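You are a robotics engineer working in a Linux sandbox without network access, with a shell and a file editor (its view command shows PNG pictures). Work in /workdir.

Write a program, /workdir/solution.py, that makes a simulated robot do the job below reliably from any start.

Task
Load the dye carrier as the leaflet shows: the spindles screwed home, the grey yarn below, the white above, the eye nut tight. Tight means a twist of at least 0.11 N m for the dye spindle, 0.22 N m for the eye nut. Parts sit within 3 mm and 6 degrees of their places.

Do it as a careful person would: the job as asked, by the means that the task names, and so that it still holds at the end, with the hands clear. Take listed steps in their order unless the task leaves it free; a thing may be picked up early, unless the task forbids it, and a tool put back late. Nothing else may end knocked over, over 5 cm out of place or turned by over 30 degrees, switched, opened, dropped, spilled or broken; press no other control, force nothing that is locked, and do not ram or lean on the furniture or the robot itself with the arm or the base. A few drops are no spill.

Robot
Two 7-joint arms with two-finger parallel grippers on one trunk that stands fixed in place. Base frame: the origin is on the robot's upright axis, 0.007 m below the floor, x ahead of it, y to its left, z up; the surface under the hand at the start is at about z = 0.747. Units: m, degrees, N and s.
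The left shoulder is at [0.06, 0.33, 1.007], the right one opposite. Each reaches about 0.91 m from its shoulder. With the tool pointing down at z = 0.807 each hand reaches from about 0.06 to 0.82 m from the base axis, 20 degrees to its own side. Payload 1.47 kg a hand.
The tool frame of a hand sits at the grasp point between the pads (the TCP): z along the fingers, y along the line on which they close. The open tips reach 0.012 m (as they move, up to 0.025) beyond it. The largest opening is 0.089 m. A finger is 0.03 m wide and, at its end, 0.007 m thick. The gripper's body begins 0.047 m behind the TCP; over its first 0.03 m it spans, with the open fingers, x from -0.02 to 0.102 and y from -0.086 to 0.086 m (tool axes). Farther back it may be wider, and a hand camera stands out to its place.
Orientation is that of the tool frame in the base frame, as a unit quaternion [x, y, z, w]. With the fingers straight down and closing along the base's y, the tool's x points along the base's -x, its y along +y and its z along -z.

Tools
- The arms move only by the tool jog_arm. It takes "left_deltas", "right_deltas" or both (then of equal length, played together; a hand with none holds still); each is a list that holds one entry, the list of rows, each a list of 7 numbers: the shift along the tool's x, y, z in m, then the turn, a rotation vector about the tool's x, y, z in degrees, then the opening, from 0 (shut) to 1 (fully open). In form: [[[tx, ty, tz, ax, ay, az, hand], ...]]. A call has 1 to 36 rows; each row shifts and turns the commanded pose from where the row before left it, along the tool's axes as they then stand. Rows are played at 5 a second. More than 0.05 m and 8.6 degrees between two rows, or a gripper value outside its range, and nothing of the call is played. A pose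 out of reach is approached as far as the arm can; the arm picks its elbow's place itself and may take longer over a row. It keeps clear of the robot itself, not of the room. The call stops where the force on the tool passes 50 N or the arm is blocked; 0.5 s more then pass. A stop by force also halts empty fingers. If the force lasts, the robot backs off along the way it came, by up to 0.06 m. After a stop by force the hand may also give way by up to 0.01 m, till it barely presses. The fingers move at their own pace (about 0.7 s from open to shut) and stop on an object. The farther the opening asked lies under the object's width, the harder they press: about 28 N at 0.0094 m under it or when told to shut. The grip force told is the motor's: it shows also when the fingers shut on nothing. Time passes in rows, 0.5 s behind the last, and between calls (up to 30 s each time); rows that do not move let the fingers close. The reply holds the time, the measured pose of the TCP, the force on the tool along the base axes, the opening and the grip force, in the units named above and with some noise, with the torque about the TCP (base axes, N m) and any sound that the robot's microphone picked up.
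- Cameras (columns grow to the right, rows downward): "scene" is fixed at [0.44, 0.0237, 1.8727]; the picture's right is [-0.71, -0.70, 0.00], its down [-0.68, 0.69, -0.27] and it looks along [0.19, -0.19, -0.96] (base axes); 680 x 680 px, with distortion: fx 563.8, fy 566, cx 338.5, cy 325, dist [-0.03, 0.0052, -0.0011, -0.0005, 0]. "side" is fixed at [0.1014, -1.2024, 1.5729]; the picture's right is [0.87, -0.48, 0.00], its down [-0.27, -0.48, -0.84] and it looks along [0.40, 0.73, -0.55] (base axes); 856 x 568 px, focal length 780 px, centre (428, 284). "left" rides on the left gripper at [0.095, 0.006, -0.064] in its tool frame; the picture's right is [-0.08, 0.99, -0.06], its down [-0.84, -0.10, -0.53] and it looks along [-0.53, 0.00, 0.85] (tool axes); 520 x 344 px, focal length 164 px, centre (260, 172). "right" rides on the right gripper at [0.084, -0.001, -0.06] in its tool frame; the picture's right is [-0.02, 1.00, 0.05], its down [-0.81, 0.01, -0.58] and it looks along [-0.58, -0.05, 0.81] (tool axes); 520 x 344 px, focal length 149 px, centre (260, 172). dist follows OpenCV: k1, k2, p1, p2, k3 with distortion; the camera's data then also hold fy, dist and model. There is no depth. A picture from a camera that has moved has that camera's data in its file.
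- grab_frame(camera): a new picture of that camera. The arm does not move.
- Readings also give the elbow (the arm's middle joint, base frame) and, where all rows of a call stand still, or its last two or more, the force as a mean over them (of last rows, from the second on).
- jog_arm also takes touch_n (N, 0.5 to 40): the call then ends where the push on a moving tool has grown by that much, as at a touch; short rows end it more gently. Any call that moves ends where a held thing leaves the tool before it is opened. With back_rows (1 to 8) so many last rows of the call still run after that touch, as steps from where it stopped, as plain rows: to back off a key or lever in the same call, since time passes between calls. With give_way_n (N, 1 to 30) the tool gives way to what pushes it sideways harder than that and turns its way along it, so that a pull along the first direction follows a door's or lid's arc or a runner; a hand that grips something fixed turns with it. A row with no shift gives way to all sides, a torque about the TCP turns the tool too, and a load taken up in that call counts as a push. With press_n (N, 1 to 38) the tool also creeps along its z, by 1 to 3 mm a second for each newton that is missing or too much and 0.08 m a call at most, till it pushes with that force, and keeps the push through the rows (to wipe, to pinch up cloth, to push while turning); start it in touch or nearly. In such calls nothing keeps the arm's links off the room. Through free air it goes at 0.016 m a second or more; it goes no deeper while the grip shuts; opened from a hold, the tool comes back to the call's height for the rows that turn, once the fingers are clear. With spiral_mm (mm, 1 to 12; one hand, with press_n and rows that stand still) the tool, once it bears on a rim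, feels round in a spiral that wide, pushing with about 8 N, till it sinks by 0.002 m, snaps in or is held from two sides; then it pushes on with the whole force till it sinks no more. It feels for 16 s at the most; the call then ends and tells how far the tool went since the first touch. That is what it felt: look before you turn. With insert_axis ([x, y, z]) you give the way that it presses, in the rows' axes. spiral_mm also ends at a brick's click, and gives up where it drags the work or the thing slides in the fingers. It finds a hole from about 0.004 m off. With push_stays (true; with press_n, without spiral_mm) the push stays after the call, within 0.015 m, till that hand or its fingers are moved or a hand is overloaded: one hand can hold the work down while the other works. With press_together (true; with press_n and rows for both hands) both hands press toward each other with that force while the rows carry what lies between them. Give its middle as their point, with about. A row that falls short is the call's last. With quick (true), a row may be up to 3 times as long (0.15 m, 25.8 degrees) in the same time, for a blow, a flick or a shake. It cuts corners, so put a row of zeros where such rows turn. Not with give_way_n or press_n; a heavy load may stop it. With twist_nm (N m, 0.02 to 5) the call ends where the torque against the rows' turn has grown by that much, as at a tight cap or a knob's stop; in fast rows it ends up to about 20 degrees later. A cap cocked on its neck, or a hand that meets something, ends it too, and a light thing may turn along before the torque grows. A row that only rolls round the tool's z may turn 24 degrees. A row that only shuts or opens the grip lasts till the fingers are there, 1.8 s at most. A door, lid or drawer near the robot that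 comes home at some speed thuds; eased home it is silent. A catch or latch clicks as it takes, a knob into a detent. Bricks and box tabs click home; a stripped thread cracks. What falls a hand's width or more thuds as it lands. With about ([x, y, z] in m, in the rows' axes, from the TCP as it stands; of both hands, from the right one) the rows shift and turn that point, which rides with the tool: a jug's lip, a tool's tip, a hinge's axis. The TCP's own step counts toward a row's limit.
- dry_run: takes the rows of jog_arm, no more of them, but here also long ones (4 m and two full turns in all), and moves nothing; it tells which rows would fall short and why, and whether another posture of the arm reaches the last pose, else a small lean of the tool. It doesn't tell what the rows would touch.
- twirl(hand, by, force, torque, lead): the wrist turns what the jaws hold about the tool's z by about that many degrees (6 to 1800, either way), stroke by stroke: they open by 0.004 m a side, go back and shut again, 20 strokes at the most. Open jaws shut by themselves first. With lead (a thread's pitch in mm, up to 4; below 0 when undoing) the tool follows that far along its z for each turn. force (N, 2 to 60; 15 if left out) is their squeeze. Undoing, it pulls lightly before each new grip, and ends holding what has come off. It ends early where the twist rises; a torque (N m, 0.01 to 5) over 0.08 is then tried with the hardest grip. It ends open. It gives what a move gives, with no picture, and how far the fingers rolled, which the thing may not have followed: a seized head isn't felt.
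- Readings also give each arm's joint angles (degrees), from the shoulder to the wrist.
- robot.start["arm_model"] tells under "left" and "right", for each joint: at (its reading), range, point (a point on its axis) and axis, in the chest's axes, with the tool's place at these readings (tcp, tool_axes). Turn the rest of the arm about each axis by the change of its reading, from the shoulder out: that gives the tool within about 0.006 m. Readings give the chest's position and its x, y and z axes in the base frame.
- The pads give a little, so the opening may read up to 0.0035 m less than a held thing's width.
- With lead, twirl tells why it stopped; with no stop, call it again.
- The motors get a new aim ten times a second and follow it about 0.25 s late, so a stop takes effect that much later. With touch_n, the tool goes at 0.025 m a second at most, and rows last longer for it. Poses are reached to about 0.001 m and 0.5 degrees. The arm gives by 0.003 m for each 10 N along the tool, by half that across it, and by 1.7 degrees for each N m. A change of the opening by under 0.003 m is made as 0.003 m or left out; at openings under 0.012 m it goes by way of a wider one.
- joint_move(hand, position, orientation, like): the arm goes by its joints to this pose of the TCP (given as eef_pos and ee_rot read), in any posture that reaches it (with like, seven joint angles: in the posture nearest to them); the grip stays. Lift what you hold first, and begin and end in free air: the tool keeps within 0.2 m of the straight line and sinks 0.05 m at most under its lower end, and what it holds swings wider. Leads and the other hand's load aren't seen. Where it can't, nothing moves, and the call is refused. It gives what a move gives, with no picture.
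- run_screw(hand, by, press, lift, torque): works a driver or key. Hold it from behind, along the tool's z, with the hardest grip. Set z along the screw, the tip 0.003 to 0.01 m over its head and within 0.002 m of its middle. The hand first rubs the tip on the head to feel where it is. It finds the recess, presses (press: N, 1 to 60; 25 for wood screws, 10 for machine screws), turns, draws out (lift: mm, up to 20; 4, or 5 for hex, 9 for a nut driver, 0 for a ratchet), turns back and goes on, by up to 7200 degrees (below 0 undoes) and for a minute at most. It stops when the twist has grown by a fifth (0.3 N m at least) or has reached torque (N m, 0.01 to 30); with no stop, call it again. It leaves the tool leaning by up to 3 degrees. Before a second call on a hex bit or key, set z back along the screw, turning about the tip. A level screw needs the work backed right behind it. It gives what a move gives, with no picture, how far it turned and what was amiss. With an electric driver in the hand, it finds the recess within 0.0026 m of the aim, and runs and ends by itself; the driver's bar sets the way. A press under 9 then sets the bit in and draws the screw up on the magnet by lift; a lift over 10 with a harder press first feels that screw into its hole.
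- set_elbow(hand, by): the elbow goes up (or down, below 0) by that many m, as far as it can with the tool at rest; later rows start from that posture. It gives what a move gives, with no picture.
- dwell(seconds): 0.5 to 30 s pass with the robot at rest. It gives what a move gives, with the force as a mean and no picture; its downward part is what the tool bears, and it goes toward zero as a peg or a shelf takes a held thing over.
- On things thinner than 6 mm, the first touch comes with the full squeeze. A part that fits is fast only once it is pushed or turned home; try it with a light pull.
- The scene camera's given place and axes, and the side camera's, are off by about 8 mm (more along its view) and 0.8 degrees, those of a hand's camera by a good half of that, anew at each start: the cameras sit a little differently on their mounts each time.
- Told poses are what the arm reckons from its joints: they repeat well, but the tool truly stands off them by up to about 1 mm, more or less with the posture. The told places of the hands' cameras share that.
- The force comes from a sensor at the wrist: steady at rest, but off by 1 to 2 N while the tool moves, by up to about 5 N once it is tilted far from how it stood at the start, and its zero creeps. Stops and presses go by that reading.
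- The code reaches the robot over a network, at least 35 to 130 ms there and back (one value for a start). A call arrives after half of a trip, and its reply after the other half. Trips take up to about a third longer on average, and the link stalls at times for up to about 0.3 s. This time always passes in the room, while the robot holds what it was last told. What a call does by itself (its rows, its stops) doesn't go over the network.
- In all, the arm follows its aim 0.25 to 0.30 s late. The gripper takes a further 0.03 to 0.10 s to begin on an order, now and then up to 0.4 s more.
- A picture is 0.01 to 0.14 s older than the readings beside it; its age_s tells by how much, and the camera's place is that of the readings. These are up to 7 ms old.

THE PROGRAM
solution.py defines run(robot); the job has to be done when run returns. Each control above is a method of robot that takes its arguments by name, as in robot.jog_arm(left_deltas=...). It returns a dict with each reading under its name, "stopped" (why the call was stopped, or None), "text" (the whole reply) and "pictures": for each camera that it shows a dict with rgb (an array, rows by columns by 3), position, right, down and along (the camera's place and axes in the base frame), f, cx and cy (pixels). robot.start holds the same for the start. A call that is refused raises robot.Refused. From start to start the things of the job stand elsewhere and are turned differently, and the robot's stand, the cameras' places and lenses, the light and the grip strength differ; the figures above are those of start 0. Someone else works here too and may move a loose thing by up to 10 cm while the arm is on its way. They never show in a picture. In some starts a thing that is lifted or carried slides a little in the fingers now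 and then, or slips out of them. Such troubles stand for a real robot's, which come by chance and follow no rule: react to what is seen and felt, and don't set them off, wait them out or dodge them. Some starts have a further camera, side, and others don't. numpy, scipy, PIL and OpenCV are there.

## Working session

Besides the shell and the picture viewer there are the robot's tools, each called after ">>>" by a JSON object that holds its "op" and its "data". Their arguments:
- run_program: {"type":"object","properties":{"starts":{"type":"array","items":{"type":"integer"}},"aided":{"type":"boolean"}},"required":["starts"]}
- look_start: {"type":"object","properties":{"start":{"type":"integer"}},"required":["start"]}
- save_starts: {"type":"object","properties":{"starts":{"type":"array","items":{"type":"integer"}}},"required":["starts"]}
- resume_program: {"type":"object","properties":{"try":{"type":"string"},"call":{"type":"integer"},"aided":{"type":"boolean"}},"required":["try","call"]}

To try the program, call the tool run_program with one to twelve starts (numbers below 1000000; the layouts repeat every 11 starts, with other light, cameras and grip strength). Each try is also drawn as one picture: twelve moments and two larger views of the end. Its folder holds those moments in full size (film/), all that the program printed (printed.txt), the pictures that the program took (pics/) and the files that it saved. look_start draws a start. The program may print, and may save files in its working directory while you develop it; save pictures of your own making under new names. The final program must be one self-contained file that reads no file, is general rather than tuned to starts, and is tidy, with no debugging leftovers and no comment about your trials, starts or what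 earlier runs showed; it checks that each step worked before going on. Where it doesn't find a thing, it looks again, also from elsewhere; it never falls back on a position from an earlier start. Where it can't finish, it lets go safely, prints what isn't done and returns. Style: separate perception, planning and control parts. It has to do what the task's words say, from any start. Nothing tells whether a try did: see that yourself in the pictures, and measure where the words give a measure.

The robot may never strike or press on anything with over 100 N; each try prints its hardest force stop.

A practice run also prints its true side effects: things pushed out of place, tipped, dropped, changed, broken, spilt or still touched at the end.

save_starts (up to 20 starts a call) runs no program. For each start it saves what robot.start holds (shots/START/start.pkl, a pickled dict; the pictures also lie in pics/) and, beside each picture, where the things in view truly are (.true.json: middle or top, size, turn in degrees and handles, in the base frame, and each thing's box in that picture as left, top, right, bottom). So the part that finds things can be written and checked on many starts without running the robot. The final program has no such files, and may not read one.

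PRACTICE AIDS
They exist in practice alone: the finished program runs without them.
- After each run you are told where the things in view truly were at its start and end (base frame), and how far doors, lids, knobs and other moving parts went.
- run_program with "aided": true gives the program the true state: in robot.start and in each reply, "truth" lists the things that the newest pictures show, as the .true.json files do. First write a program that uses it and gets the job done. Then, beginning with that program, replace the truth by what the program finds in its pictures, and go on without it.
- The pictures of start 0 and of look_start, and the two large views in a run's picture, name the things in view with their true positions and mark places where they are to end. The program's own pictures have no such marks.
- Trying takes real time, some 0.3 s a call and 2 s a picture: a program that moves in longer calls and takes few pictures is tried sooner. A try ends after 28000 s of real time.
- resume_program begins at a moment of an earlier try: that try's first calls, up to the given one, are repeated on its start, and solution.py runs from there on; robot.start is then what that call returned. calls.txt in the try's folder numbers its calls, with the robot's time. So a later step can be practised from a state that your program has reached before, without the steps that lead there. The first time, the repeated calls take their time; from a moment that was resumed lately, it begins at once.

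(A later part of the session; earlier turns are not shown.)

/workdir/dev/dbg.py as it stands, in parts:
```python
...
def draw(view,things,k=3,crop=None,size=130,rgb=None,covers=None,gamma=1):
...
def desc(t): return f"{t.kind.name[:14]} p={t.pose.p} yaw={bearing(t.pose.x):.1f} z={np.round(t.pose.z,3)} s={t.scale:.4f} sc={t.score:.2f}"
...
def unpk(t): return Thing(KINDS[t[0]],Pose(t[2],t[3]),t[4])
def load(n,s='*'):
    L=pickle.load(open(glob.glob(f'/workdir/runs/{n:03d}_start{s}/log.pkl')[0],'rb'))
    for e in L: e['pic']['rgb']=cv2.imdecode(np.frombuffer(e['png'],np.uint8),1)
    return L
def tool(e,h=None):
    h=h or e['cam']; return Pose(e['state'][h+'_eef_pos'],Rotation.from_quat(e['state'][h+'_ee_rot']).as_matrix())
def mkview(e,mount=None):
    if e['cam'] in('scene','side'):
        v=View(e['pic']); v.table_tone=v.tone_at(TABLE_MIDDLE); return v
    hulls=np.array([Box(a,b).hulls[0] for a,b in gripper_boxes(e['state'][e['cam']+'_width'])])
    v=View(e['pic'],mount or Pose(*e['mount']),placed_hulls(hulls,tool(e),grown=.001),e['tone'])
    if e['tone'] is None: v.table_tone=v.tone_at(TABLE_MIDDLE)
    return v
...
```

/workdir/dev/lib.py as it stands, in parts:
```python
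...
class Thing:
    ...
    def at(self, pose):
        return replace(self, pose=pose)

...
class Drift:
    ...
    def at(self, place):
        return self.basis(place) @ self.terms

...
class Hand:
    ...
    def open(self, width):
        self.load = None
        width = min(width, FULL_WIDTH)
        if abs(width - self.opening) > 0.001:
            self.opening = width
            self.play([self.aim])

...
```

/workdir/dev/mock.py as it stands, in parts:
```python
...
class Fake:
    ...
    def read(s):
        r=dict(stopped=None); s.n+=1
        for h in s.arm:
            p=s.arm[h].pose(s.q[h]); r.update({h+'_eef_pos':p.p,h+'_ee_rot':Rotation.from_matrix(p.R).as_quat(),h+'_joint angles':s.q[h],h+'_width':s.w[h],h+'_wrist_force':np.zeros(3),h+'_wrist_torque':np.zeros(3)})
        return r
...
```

View /workdir/runs/034_start49/film.png

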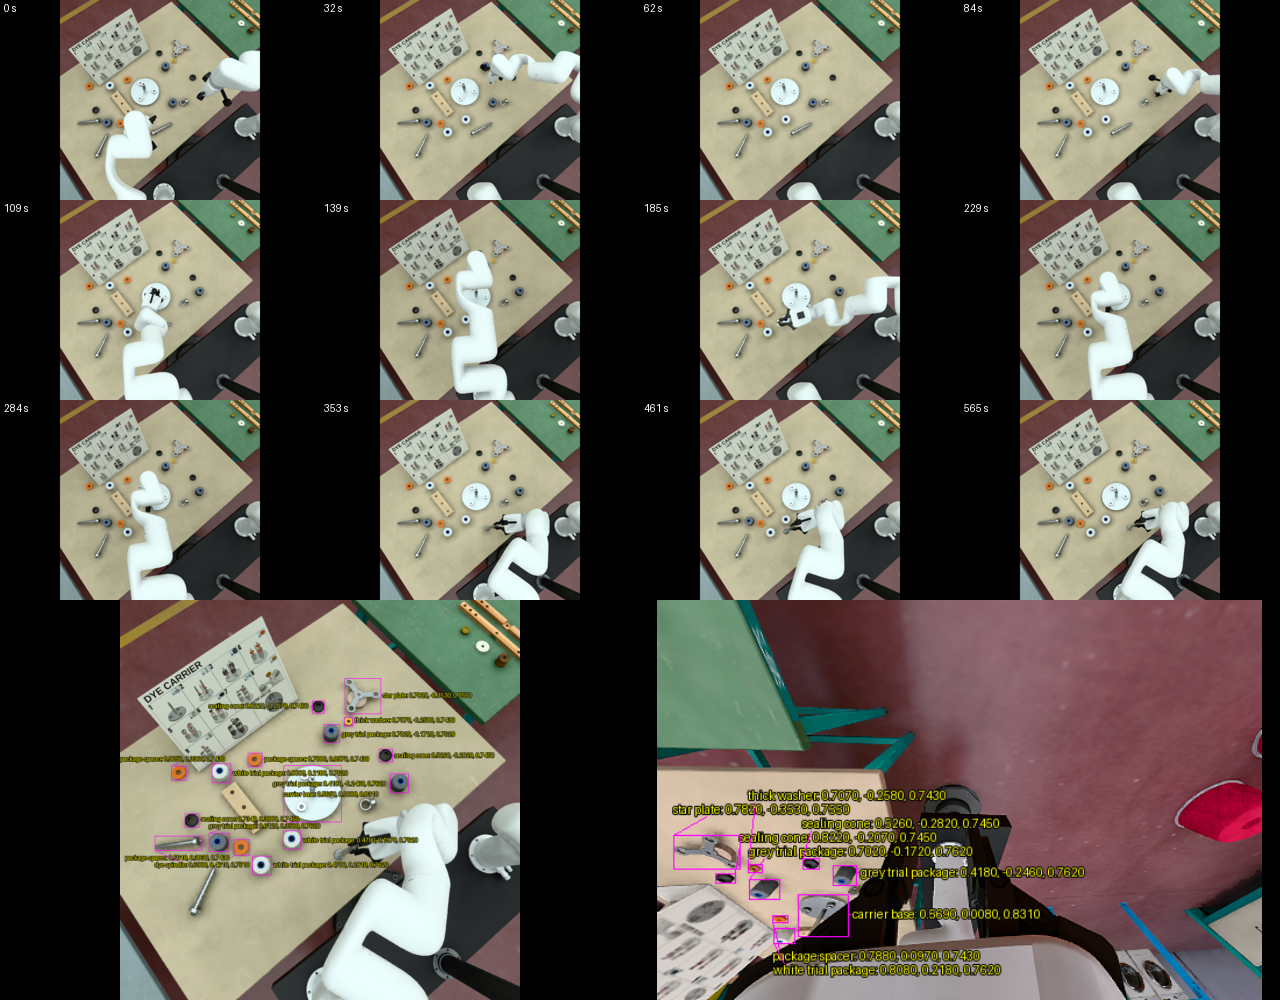

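```bash
cd /workdir && ./tm 34 49 82 215
```

```text
82 PIC 13 right calibrate/look_from/look
CHECKPOINT 82 step 2 start_screw dye spindle
84 PIC 14 right pick/look_from/look
   SEE True dye spindle m=[0.3753, 0.1107, 0.7517] yaw=-10.1 z=[-0.174, -0.982, -0.069] sc=0.90 moved [3.3, -4.0, 0.3] err [-103.7, -46.3, -10.3]
85 171.1 r pick/descend/move 0.3789 0.1294 0.8241 F -0.2 0.1 0.0 w 0.0344 q7 -26.4 
86 173.9 r pick/descend/feel 0.3786 0.1317 0.7715 F -0.2 -0.2 0.2 w 0.0344 q7 -26.2 
87 174.9 r pick/grip/shuts_on 0.3785 0.1315 0.7715 F -0.1 -0.4 0.3 w 0.0161 q7 -26.2 
88 176.5 r fetch/pick/move 0.3785 0.1279 0.8461 F 0.0 0.0 -1.8 w 0.0161 q7 -26.1 
90 PIC 15 right fetch/pass_over/look
   LOAD dye spindle d [6.4, -0.0, 0.1] rot -0.1 sc=0.85
91 183.8 l fetch/pass_over/open 0.0925 0.7048 1.0583 F 0.2 0.0 -0.2 w 0.036 q7 0.6 
95 189.1 l fetch/pass_over/move 0.4591 0.2 1.0615 F 0.1 -0.1 -0.1 w 0.036 q7 -2.0 
96 191.7 l fetch/pass_over/feel 0.4593 0.2002 1.0162 F 0.1 -0.1 0.0 w 0.036 q7 -2.0 
97 192.9 l pass_over/grip/shuts_on 0.4592 0.2009 1.0163 F 1.3 2.0 -0.1 w 0.0161 q7 -1.9 
98 193.9 r fetch/pass_over/open 0.454 0.1828 0.9383 F -0.6 -0.2 0.3 w 0.0363 q7 13.9 
99 195.1 r fetch/pass_over/move 0.4331 0.1257 0.9389 F -0.6 0.0 0.5 w 0.0363 q7 14.1 
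102 PIC 16 left pass_over/note_load/look
   LOAD dye spindle d [-2.0, 0.0, -0.2] rot 1.7 sc=0.88
105 PIC 17 left start_screw/bring_over/look
   LOAD dye spindle d [1.1, -0.0, -0.7] rot -0.7 sc=0.88
   BASE True  m=[0.5698, 0.0071, 0.8307] yaw=108.8  sc=0.93 moved [0.6, -0.7, 0.0]
106 207.4 l start_screw/poise/move 0.5497 0.0666 0.9219 F 0.1 -0.1 -0.3 w 0.0161 q7 166.5 
107 208.2 l poise/settle/move 0.5491 0.0672 0.9117 F 0.2 -0.1 0.0 w 0.0161 q7 166.5 
108 211.6 l start_screw/feel 0.5495 0.0669 0.8908 F 0.1 0.0 0.1 w 0.0161 q7 166.4 
109 212.6 l start_screw/move 0.5494 0.0669 0.9228 F 0.2 -0.1 -0.2 w 0.0161 q7 166.5 
110 213.4 l start_screw/poise/move 0.5512 0.0659 0.9204 F 0.1 0.0 -0.1 w 0.0161 q7 166.5 
111 214.2 l poise/settle/move 0.5506 0.0659 0.9116 F 0.1 0.0 0.0 w 0.0161 q7 166.5 
112 217.6 l start_screw/feel 0.5508 0.0662 0.8902 F 0.2 0.0 -0.2 w 0.0161 q7 166.4 
113 218.5 l start_screw/move 0.5506 0.0664 0.922 F 0.1 0.0 -0.2 w 0.0161 q7 166.5 
114 219.3 l start_screw/poise/move 0.5513 0.0674 0.921 F 0.1 -0.1 -0.1 w 0.0161 q7 166.3 
115 220.1 l poise/settle/move 0.5512 0.0675 0.9124 F 0.0 0.0 0.0 w 0.0161 q7 166.2 
116 223.5 l start_screw/feel 0.5512 0.0671 0.8909 F 0.2 0.1 0.0 w 0.0161 q7 166.2 
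117 224.4 l start_screw/move 0.5507 0.0676 0.9225 F 0.2 0.0 -0.1 w 0.0161 q7 166.3 
118 225.2 l start_screw/roll 0.5509 0.0674 0.9225 F 0.2 0.0 -0.2 w 0.0161 q7 166.3 
119 226.0 l start_screw/poise/move 0.5523 0.0663 0.9206 F 0.1 0.1 0.0 w 0.0161 q7 166.3 
120 226.9 l poise/settle/move 0.5518 0.065 0.9109 F 0.2 0.0 0.0 w 0.0161 q7 166.4 
121 227.7 l start_screw/poise/settle 0.5529 0.0661 0.9113 F 0.3 0.0 0.0 w 0.0161 q7 166.3 
122 228.5 l start_screw/poise/settle 0.5521 0.0667 0.9109 F 0.2 -0.1 -0.1 w 0.0161 q7 166.3 
123 229.3 l start_screw/poise/settle 0.5522 0.0653 0.9116 F 0.1 0.0 0.0 w 0.0161 q7 166.4 
124 232.7 l start_screw/feel 0.5526 0.066 0.8898 F 0.3 -0.2 0.0 w 0.0161 q7 166.2 
125 233.7 l start_screw/move 0.5526 0.0658 0.9221 F 0.1 0.2 -0.2 w 0.0161 q7 166.3 
126 234.4 l start_screw/roll 0.5527 0.0657 0.9219 F 0.3 -0.1 -0.1 w 0.0161 q7 166.3 
127 235.2 l start_screw/poise/move 0.5502 0.0692 0.921 F 0.1 0.0 -0.1 w 0.0161 q7 166.1 
128 236.0 l poise/settle/move 0.5506 0.068 0.9115 F 0.2 -0.1 0.1 w 0.0161 q7 166.1 
129 239.4 l start_screw/feel 0.5504 0.0684 0.8905 F 0.1 -0.2 -0.1 w 0.0161 q7 166.0 
130 240.4 l start_screw/move 0.5504 0.0684 0.923 F 0.0 0.0 -0.3 w 0.0161 q7 166.1 
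131 241.1 l start_screw/poise/move 0.5518 0.0673 0.9205 F 0.2 -0.2 -0.1 w 0.0161 q7 166.2 
132 241.9 l poise/settle/move 0.552 0.0676 0.9109 F -0.1 0.1 0.0 w 0.0161 q7 166.2 
133 242.7 l start_screw/poise/settle 0.551 0.0665 0.9115 F 0.2 0.0 0.0 w 0.0161 q7 166.3 
134 243.5 l start_screw/poise/settle 0.5513 0.0666 0.9107 F 0.1 0.0 -0.2 w 0.0161 q7 166.3 
135 246.8 l start_screw/feel 0.5518 0.0675 0.89 F 0.2 0.1 0.1 w 0.0161 q7 166.1 
136 247.8 l start_screw/move 0.5516 0.0675 0.9216 F 0.0 -0.1 0.2 w 0.0161 q7 166.2 
137 248.6 l start_screw/roll 0.5515 0.0676 0.922 F 0.1 -0.1 -0.3 w 0.0161 q7 166.2 
138 249.4 l start_screw/poise/move 0.5486 0.0679 0.9208 F 0.3 0.0 -0.1 w 0.0161 q7 166.2 
139 250.2 l poise/settle/move 0.5481 0.0681 0.9122 F 0.1 0.1 -0.1 w 0.0161 q7 166.2 
140 250.9 l start_screw/poise/settle 0.5483 0.0683 0.9116 F 0.2 0.1 -0.2 w 0.0161 q7 166.2 
141 254.3 l start_screw/feel 0.5495 0.0686 0.8906 F 0.2 0.0 0.1 w 0.0161 q7 166.0 
142 255.3 l start_screw/move 0.5493 0.0685 0.9225 F 0.2 0.0 -0.2 w 0.0161 q7 166.1 
143 256.1 l start_screw/roll 0.5493 0.0683 0.9226 F 0.3 0.0 -0.2 w 0.0161 q7 166.1 
144 256.9 l start_screw/poise/move 0.5499 0.0666 0.9202 F 0.2 -0.1 -0.3 w 0.0161 q7 166.3 
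145 257.6 l poise/settle/move 0.5501 0.0669 0.9109 F 0.0 -0.2 -0.1 w 0.0161 q7 166.2 
146 261.0 l start_screw/feel 0.5502 0.0668 0.89 F 0.2 0.0 -0.1 w 0.0161 q7 167.0 
147 262.0 l start_screw/move 0.5501 0.0669 0.9221 F 0.1 0.0 -0.2 w 0.0161 q7 167.0 
148 262.8 l start_screw/roll 0.5498 0.0671 0.9222 F 0.1 0.0 -0.3 w 0.0161 q7 166.2 
149 263.6 l start_screw/poise/move 0.5484 0.0667 0.9206 F 0.2 0.1 -0.1 w 0.0161 q7 166.6 
150 264.3 l poise/settle/move 0.5476 0.0674 0.9114 F 0.1 0.0 0.0 w 0.0161 q7 166.6 
151 267.7 l start_screw/feel 0.5485 0.0672 0.8907 F 0.1 0.0 -0.2 w 0.0161 q7 166.6 
152 268.7 l start_screw/move 0.5477 0.0676 0.923 F 0.3 -0.1 -0.1 w 0.0161 q7 166.6 
153 269.5 l start_screw/poise/move 0.5492 0.0654 0.9207 F 0.2 0.0 0.0 w 0.0161 q7 166.7 
154 270.3 l poise/settle/move 0.5495 0.0651 0.911 F 0.2 -0.1 0.1 w 0.0161 q7 166.7 
155 271.1 l start_screw/poise/settle 0.5493 0.067 0.9117 F 0.0 -0.1 0.1 w 0.0161 q7 166.6 
156 272.6 l start_screw/poise/settle 0.5496 0.0659 0.9116 F 0.2 0.1 0.0 w 0.0161 q7 166.8 
157 276.0 l start_screw/feel 0.5493 0.0656 0.8907 F 0.1 -0.2 0.0 w 0.0161 q7 166.7 
158 277.0 l start_screw/move 0.5497 0.0655 0.9229 F 0.3 0.0 -0.1 w 0.0161 q7 166.8 
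159 277.7 l start_screw/poise/move 0.5491 0.0658 0.921 F 0.2 -0.1 0.0 w 0.0161 q7 166.7 
160 278.5 l poise/settle/move 0.5487 0.0661 0.9128 F 0.1 0.2 -0.1 w 0.0161 q7 166.6 
161 281.9 l start_screw/feel 0.5493 0.0658 0.8919 F 0.0 -0.1 0.0 w 0.0161 q7 166.6 
162 282.9 l start_screw/move 0.5491 0.0662 0.9237 F 0.2 -0.1 -0.2 w 0.0161 q7 166.6 
163 283.8 l start_screw/poise/move 0.5501 0.0642 0.9208 F 0.1 0.2 0.0 w 0.0161 q7 166.7 
164 284.6 l poise/settle/move 0.5503 0.0646 0.9126 F 0.3 0.0 -0.2 w 0.0161 q7 166.7 
165 288.1 l start_screw/feel 0.5501 0.0645 0.89 F 0.1 0.1 0.0 w 0.0161 q7 166.7 
166 289.2 l start_screw/move 0.55 0.0644 0.9232 F 0.3 0.1 -0.2 w 0.0161 q7 166.7 
167 290.0 l start_screw/poise/move 0.5505 0.0657 0.9209 F 0.0 0.2 0.0 w 0.0161 q7 166.5 
168 291.0 l poise/settle/move 0.5504 0.0657 0.9124 F 0.1 0.0 0.0 w 0.0161 q7 166.5 
169 294.3 l start_screw/feel 0.5504 0.0658 0.8915 F 0.3 0.0 0.0 w 0.0161 q7 166.4 
170 295.3 l start_screw/move 0.5505 0.0659 0.9235 F 0.0 0.1 -0.4 w 0.0161 q7 166.5 
171 296.1 l start_screw/poise/move 0.5517 0.0648 0.9212 F 0.0 0.0 -0.1 w 0.0161 q7 166.5 
172 297.0 l poise/settle/move 0.5518 0.065 0.9114 F 0.2 0.1 0.1 w 0.0161 q7 166.5 
173 300.4 l start_screw/feel 0.552 0.0648 0.891 F 0.3 0.1 0.0 w 0.0161 q7 166.5 
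174 301.5 l start_screw/move 0.5513 0.0651 0.9224 F 0.0 0.2 -0.2 w 0.0161 q7 166.5 
MISHAP the thread of the dye spindle didn't catch
178 313.6 l let_go/lay_down/move 0.4277 0.403 0.8767 F 0.6 0.0 -1.9 w 0.0161 q7 162.8 
179 316.2 l let_go/lay_down/feel 0.4289 0.4028 0.8405 F 0.6 0.0 -0.7 w 0.0161 q7 163.8  ST 10: TOUCH
180 317.2 l let_go/lay_down/move 0.4276 0.403 0.896 F 0.4 -0.1 -1.8 w 0.0161 q7 161.7 
181 PIC 18 left let_go/lay_down/look
   LOAD dye spindle d [-0.0, 0.0, -1.9] rot -2.3 sc=0.06
184 321.1 l let_go/lay_down/move 0.6254 0.5159 0.8761 F 0.6 0.1 -1.2 w 0.0161 q7 128.0 
185 322.5 l let_go/lay_down/feel 0.6254 0.5164 0.864 F 0.3 -0.1 -1.7 w 0.0161 q7 128.6  ST 4: TOUCH
186 323.5 l let_go/lay_down/move 0.6256 0.5161 0.895 F 0.4 0.1 -2.1 w 0.0161 q7 126.4 
187 PIC 19 left let_go/lay_down/look
   LOAD dye spindle d [10.4, 0.0, 15.2] rot 0.9 sc=0.22
190 328.6 l let_go/lay_down/move 0.3272 0.0276 0.8744 F 0.1 0.1 -2.0 w 0.0161 q7 148.9 
191 329.9 l let_go/lay_down/feel 0.3276 0.0275 0.8645 F 0.0 0.1 -1.8 w 0.0161 q7 149.6  ST 4: TOUCH
192 330.7 l let_go/lay_down/move 0.327 0.0283 0.894 F -0.2 0.1 -2.0 w 0.0161 q7 147.5 
193 PIC 20 left let_go/lay_down/look
   LOAD dye spindle d [4.7, -0.0, 0.0] rot 3.5 sc=0.18
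MISHAP there is no place for the dye spindle
197 336.5 l let_go/lay_down/move 0.4198 0.3645 0.8721 F 0.4 -0.2 -1.7 w 0.0161 q7 153.4 
198 337.8 l let_go/lay_down/feel 0.4199 0.364 0.8661 F 0.3 -0.2 -1.2 w 0.0161 q7 153.7  ST 3: TOUCH
199 338.5 l let_go/lay_down/move 0.4194 0.3643 0.892 F 0.1 0.1 -2.1 w 0.0161 q7 152.1 
200 PIC 21 left let_go/lay_down/look
   LOAD dye spindle d [-0.4, -0.0, -1.7] rot -1.1 sc=0.10
203 342.6 l let_go/lay_down/move 0.6288 0.497 0.8714 F 0.1 0.1 -2.3 w 0.0161 q7 128.5 
204 343.8 l let_go/lay_down/feel 0.629 0.4969 0.8652 F 0.4 -0.2 -0.5 w 0.0161 q7 128.8  ST 3: TOUCH
205 344.7 l let_go/lay_down/move 0.6288 0.497 0.8911 F 0.0 0.1 -1.6 w 0.0161 q7 127.0 
206 PIC 22 left let_go/lay_down/look
   LOAD dye spindle d [-0.2, -0.0, -0.1] rot -0.4 sc=0.18
209 351.4 l let_go/lay_down/move 0.3241 0.03 0.8708 F 0.0 0.2 -1.6 w 0.0161 q7 148.3 
210 352.6 l let_go/lay_down/feel 0.3241 0.03 0.8647 F -0.5 0.1 -0.9 w 0.0161 q7 148.7  ST 3: TOUCH
211 353.4 l let_go/lay_down/move 0.3236 0.0307 0.891 F -0.1 0.2 -1.9 w 0.0161 q7 146.8 
212 PIC 23 left let_go/lay_down/look
   LOAD dye spindle d [-1.4, -0.0, 1.0] rot 0.1 sc=0.17
MISHAP there is no place for the dye spindle
```

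```bash
cd /workdir && cat dev/dbg.py; sed -n '/^def read_load/,/^$/p;' src/*.py; grep -n "def read_load" -A28 src/40_survey.py src/30_vision.py | cut -d- -f3- | head -60
```

```text
import sys; sys.path.insert(0,'/workdir/dev')
from lib import *
CARRIER=CARRIERS[3]
import pickle, json, time, glob
from view import mosaic
np.set_printoptions(precision=4,suppress=True,linewidth=170)
def rgb_of(view): return np.clip(np.exp(view.tone)-8,0,255).astype(np.uint8)
def draw(view,things,k=3,crop=None,size=130,rgb=None,covers=None,gamma=1):
    im=rgb_of(view) if rgb is None else rgb
    if gamma!=1: im=(255*(im/255.)**gamma).astype(np.uint8)
    im=cv2.resize(im,None,fx=k,fy=k,interpolation=cv2.INTER_CUBIC)
    cols=[(255,0,0),(0,255,0),(0,255,255),(255,0,255),(255,255,0)]
    for i,t in enumerate(things):
        for p in view.outline(t,covers)[1]:
            x,y=np.rint((p+.5)*k-.5).astype(int); im[y:y+2,x:x+2]=cols[i%5]
    if crop is not None:
        c=(view.project(crop)+.5)*k
        im=cv2.getRectSubPix(im,(int(size*k),int(size*k)),(float(round(c[0]))+.5,float(round(c[1]))+.5))
    return im
def desc(t): return f"{t.kind.name[:14]} p={t.pose.p} yaw={bearing(t.pose.x):.1f} z={np.round(t.pose.z,3)} s={t.scale:.4f} sc={t.score:.2f}"
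KINDS={k.name:k for k in (BASE,SPINDLE,GREY,SPACER,WHITE,CONE,STAR,WASHER,NUT,RACK,BLOCK,LEAFLET)}
def unpk(t): return Thing(KINDS[t[0]],Pose(t[2],t[3]),t[4])
def load(n,s='*'):
    L=pickle.load(open(glob.glob(f'/workdir/runs/{n:03d}_start{s}/log.pkl')[0],'rb'))
    for e in L: e['pic']['rgb']=cv2.imdecode(np.frombuffer(e['png'],np.uint8),1)
    return L
def tool(e,h=None):
    h=h or e['cam']; return Pose(e['state'][h+'_eef_pos'],Rotation.from_quat(e['state'][h+'_ee_rot']).as_matrix())
def mkview(e,mount=None):
    if e['cam'] in('scene','side'):
        v=View(e['pic']); v.table_tone=v.tone_at(TABLE_MIDDLE); return v
    hulls=np.array([Box(a,b).hulls[0] for a,b in gripper_boxes(e['state'][e['cam']+'_width'])])
    v=View(e['pic'],mount or Pose(*e['mount']),placed_hulls(hulls,tool(e),grown=.001),e['tone'])
    if e['tone'] is None: v.table_tone=v.tone_at(TABLE_MIDDLE)
    return v
import lib as _lib
_lib.CARRIER=BASE
class FakeLink:
    def __init__(s): s.readings={}
def ck(n,s,call):
    d=glob.glob(f'/workdir/runs/{n:03d}_start{s}')[0]; L=FakeLink()
    class U(pickle.Unpickler):
        def persistent_load(s,k): return L if k=='link' else getattr(_lib,k)
    W=Job.__new__(Job); W.__dict__.update(U(open(f'{d}/ck/{call}.pkl','rb')).load()); L.readings=getattr(W,'_readings',{}); return W
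def read_load(view, load, tool):
    """How a held thing seems to sit between the pads, along which it may have slid and turned; in the tool's frame."""
    held, best = load.at(tool @ load.pose), None
    slides = [tool.R @ (x, 0, z) for x, z in product(spaced(-0.012, 0.012, 0.003), (-0.005, 0, 0.005, 0.01))]
    leans = [held.turned(rotation(lean * tool.y)) for lean in ((0, -6, 6, -12, 12) if load.kind is SPINDLE else (0,))]
    paint = view.colours[load.kind.colour]
    starts = [max(map(lean.shifted, slides), key=lambda guess: match(view, guess, paint, 1).score) for lean in leans]
    for start in (held, *starts):
        start = start.shifted(-((start.middle - held.middle) @ tool.y) * tool.y)
        found = fit([view], start, Slack((0.004, 0, 0.004), (0, 4, 0)), (5, 3, 2, 1.5, 1.5), tool.R)
        best = found if best is None or found.score > best.score + 0.1 else best
    return best.at(tool.inverse() @ best.pose)

src/40_survey.py:390:def read_load(view, load, tool):
    """How a held thing seems to sit between the pads, along which it may have slid and turned; in the tool's frame."""
    held, best = load.at(tool @ load.pose), None
    slides = [tool.R @ (x, 0, z) for x, z in product(spaced(-0.012, 0.012, 0.003), (-0.005, 0, 0.005, 0.01))]
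    leans = [held.turned(rotation(lean * tool.y)) for lean in ((0, -6, 6, -12, 12) if load.kind is SPINDLE else (0,))]
    paint = view.colours[load.kind.colour]
    starts = [max(map(lean.shifted, slides), key=lambda guess: match(view, guess, paint, 1).score) for lean in leans]
    for start in (held, *starts):
        start = start.shifted(-((start.middle - held.middle) @ tool.y) * tool.y)
        found = fit([view], start, Slack((0.004, 0, 0.004), (0, 4, 0)), (5, 3, 2, 1.5, 1.5), tool.R)
        best = found if best is None or found.score > best.score + 0.1 else best
    return best.at(tool.inverse() @ best.pose)
```

```bash
cd /workdir && cat > /tmp/a.py <<'E'
exec(open('dev/dbg.py').read())
L=load(34,49); ims=[]
for i in (14,15,16,17,18,19):
    e=L[i]; v=mkview(e); th=[]
    if e['load']: l=unpk(e['load']); th=[l.at(tool(e)@l.pose)]; print(i,desc(l),desc(th[0]))
    if i==17: th.append(unpk(e['things'][0]))
    if i==14: th=[unpk(t) for t in e['things'] if 'spindle' in t[0]]
    ims.append(cv2.resize(draw(v,th,k=2),None,fx=.75,fy=.75,interpolation=cv2.INTER_AREA))
im=np.vstack([np.hstack(ims[i:i+2]) for i in (0,2,4)])
cv2.imwrite('v/a.png',im[:,:,::-1])
E
python3 /tmp/a.py; ./tm 34 49 1 82 | grep -v PIC | tail -40
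```

```text
15 dye spindle p=[0.0543 0.     0.0183] yaw=90.0 z=[-1.  0. -0.] s=1.0222 sc=0.00 dye spindle p=[0.4598 0.1995 0.8839] yaw=159.8 z=[-0.002  0.002  1.   ] s=1.0222 sc=0.00
16 dye spindle p=[0.0004 0.     0.1381] yaw=180.0 z=[-0.002  0.    -1.   ] s=1.0222 sc=0.00 dye spindle p=[0.4601 0.2004 0.8779] yaw=160.0 z=[-0.004 -0.003  1.   ] s=1.0222 sc=0.00
17 dye spindle p=[0.0004 0.     0.1381] yaw=180.0 z=[-0.002  0.    -1.   ] s=1.0222 sc=0.00 dye spindle p=[0.5496 0.0673 0.7998] yaw=-41.6 z=[-0.002  0.002  1.   ] s=1.0222 sc=0.00
18 dye spindle p=[0.0006 0.     0.1374] yaw=180.0 z=[ 0.01  0.   -1.  ] s=1.0222 sc=0.00 dye spindle p=[0.3205 0.4462 0.8216] yaw=-21.9 z=[ 0.773 -0.311  0.553] s=1.0222 sc=0.00
19 dye spindle p=[-0.0025  0.      0.1354] yaw=180.0 z=[ 0.05   0.    -0.999] s=1.0222 sc=0.00 dye spindle p=[0.5689 0.6147 0.8214] yaw=-60.2 z=[ 0.41  -0.713  0.569] s=1.0222 sc=0.00
7 30.6 r _to2/touch/open 0.5797 -0.1472 0.8564 F 0.3 0.0 -0.1 w 0.0 q7 0.4 
8 31.8 r _to2/touch/move 0.5799 -0.147 0.8068 F -0.1 0.0 0.1 w 0.0 q7 0.1 
9 34.5 r _to2/touch/feel 0.5802 -0.1477 0.7627 F -0.3 -0.3 0.7 w 0.0 q7 0.3  ST 11: TOUCH
10 35.2 r _to2/touch/move 0.5801 -0.1474 0.7662 F -0.2 -0.1 0.0 w 0.0 q7 0.3 
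11 36.6 r _to2/touch/feel 0.5801 -0.1476 0.7629 F 0.1 -0.2 0.2 w 0.0 q7 0.3  ST 4: TOUCH
12 38.0 r _to2/touch/move 0.5796 -0.1477 0.856 F 0.1 0.0 -0.6 w 0.0 q7 0.2 
   TOUCH [0.58, -0.1474, 0.742] rise -3.4
14 40.5 r _to2/touch/move 0.4603 -0.3633 0.8065 F -0.2 0.0 0.2 w 0.0 q7 -1.0 
15 43.3 r _to2/touch/feel 0.46 -0.3637 0.7629 F -0.4 -0.1 1.3 w 0.0 q7 -3.1  ST 11: TOUCH
16 44.1 r _to2/touch/move 0.4598 -0.3637 0.7659 F -0.1 -0.1 0.0 w 0.0 q7 -2.9 
17 45.5 r _to2/touch/feel 0.4599 -0.3637 0.7627 F 0.0 0.1 0.3 w 0.0 q7 -3.1  ST 4: TOUCH
18 46.9 r _to2/touch/move 0.4595 -0.3632 0.8565 F 0.0 -0.1 0.0 w 0.0 q7 0.6 
   TOUCH [0.46, -0.3635, 0.742] rise -3.6
CHECKPOINT 18 step 1 bring_base 
   SEE True  m=[0.6402, 0.0521, 0.8289] yaw=112.6  sc=0.98 moved [-14.7, -10.6, 0.0] err [-2.8, 3.1, -2.1]
   SEE True grey package m=[0.4649, -0.0484, 0.7616] yaw=-0.0  sc=0.97 moved [3.8, -0.1, 0.0] err [-0.1, 2.6, -0.4]
29 70.3 r pick/descend/move 0.4646 -0.0487 0.8403 F -0.1 -0.2 0.1 w 0.0719 q7 -4.7 
30 73.1 r pick/descend/feel 0.4648 -0.0486 0.7882 F -0.1 0.0 0.2 w 0.0719 q7 -4.5 
31 74.3 r pick/grip/shuts_on 0.4649 -0.0488 0.7885 F 0.3 -0.5 0.7 w 0.0549 q7 -4.5 
32 75.9 r shift/pick/move 0.4646 -0.0481 0.8636 F -0.1 0.0 -0.7 w 0.0549 q7 -4.6 
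35 80.0 r shift/lay_down/move 0.4198 -0.2448 0.8438 F -0.2 0.1 -0.1 w 0.0549 q7 -5.2 
36 83.6 r shift/lay_down/feel 0.4191 -0.2458 0.791 F 0.1 0.0 -0.4 w 0.0549 q7 -5.6 
37 85.0 r shift/lay_down/feel 0.4194 -0.2458 0.7888 F -0.3 0.0 0.4 w 0.0549 q7 -5.5  ST 4: TOUCH
38 85.9 r shift/lay_down/open 0.4195 -0.2457 0.7888 F 0.0 0.0 0.2 w 0.0663 q7 -5.5 
39 87.3 r shift/lay_down/move 0.4188 -0.2461 0.8635 F 0.0 0.1 -0.2 w 0.0663 q7 -4.8 
40 90.3 l bring_base/slide_base/open 0.0927 0.7045 1.0582 F 0.0 0.0 -0.1 w 0.0527 q7 0.6 
44 102.6 l bring_base/slide_base/feel 0.6388 0.0556 0.8506 F -0.1 -0.3 0.2 w 0.0527 q7 -141.6 
45 104.5 l slide_base/grip/shuts_on 0.6389 0.0559 0.8507 F 0.5 1.0 0.9 w 0.018 q7 -141.7 
46 109.1 l bring_base/slide_base 0.5668 0.0127 0.8501 F 12.3 8.8 0.1 w 0.018 q7 -152.7 
47 111.1 l bring_base/slide_base/open 0.5661 0.0123 0.85 F -0.1 -0.2 0.0 w 0.0527 q7 -152.5 
48 112.7 l bring_base/slide_base/move 0.5305 0.0459 0.9049 F -0.2 -0.5 -0.3 w 0.0527 q7 -143.7 
49 113.9 l bring_base/slide_base/move 0.5382 0.0536 0.9063 F -0.4 -0.2 -0.2 w 0.0527 q7 -142.2 
   SEE True  m=[0.5666, 0.0113, 0.8289] yaw=108.7  sc=0.96 moved [-2.1, 1.5, 0.0] err [-2.4, 3.3, -2.1]
65 138.6 l _to2/touch/open 0.5695 0.008 1.009 F 0.0 -0.2 -0.1 w 0.0 q7 0.1 
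66 139.6 l _to2/touch/move 0.5695 0.0081 0.9591 F 0.1 0.0 0.1 w 0.0 q7 0.1 
67 142.5 l _to2/touch/feel 0.5694 0.0083 0.9472 F -0.1 -0.1 0.4 w 0.0 q7 0.2  ST 11: TOUCH
68 143.7 l _to2/touch/move 0.5692 0.0089 1.0086 F 0.2 0.0 -0.6 w 0.0 q7 0.2 
   TOUCH [0.5693, 0.008, 0.9228] rise 0.1
   SCALE 1.0222 true [1.0255]
CHECKPOINT 82 step 2 start_screw dye spindle
```

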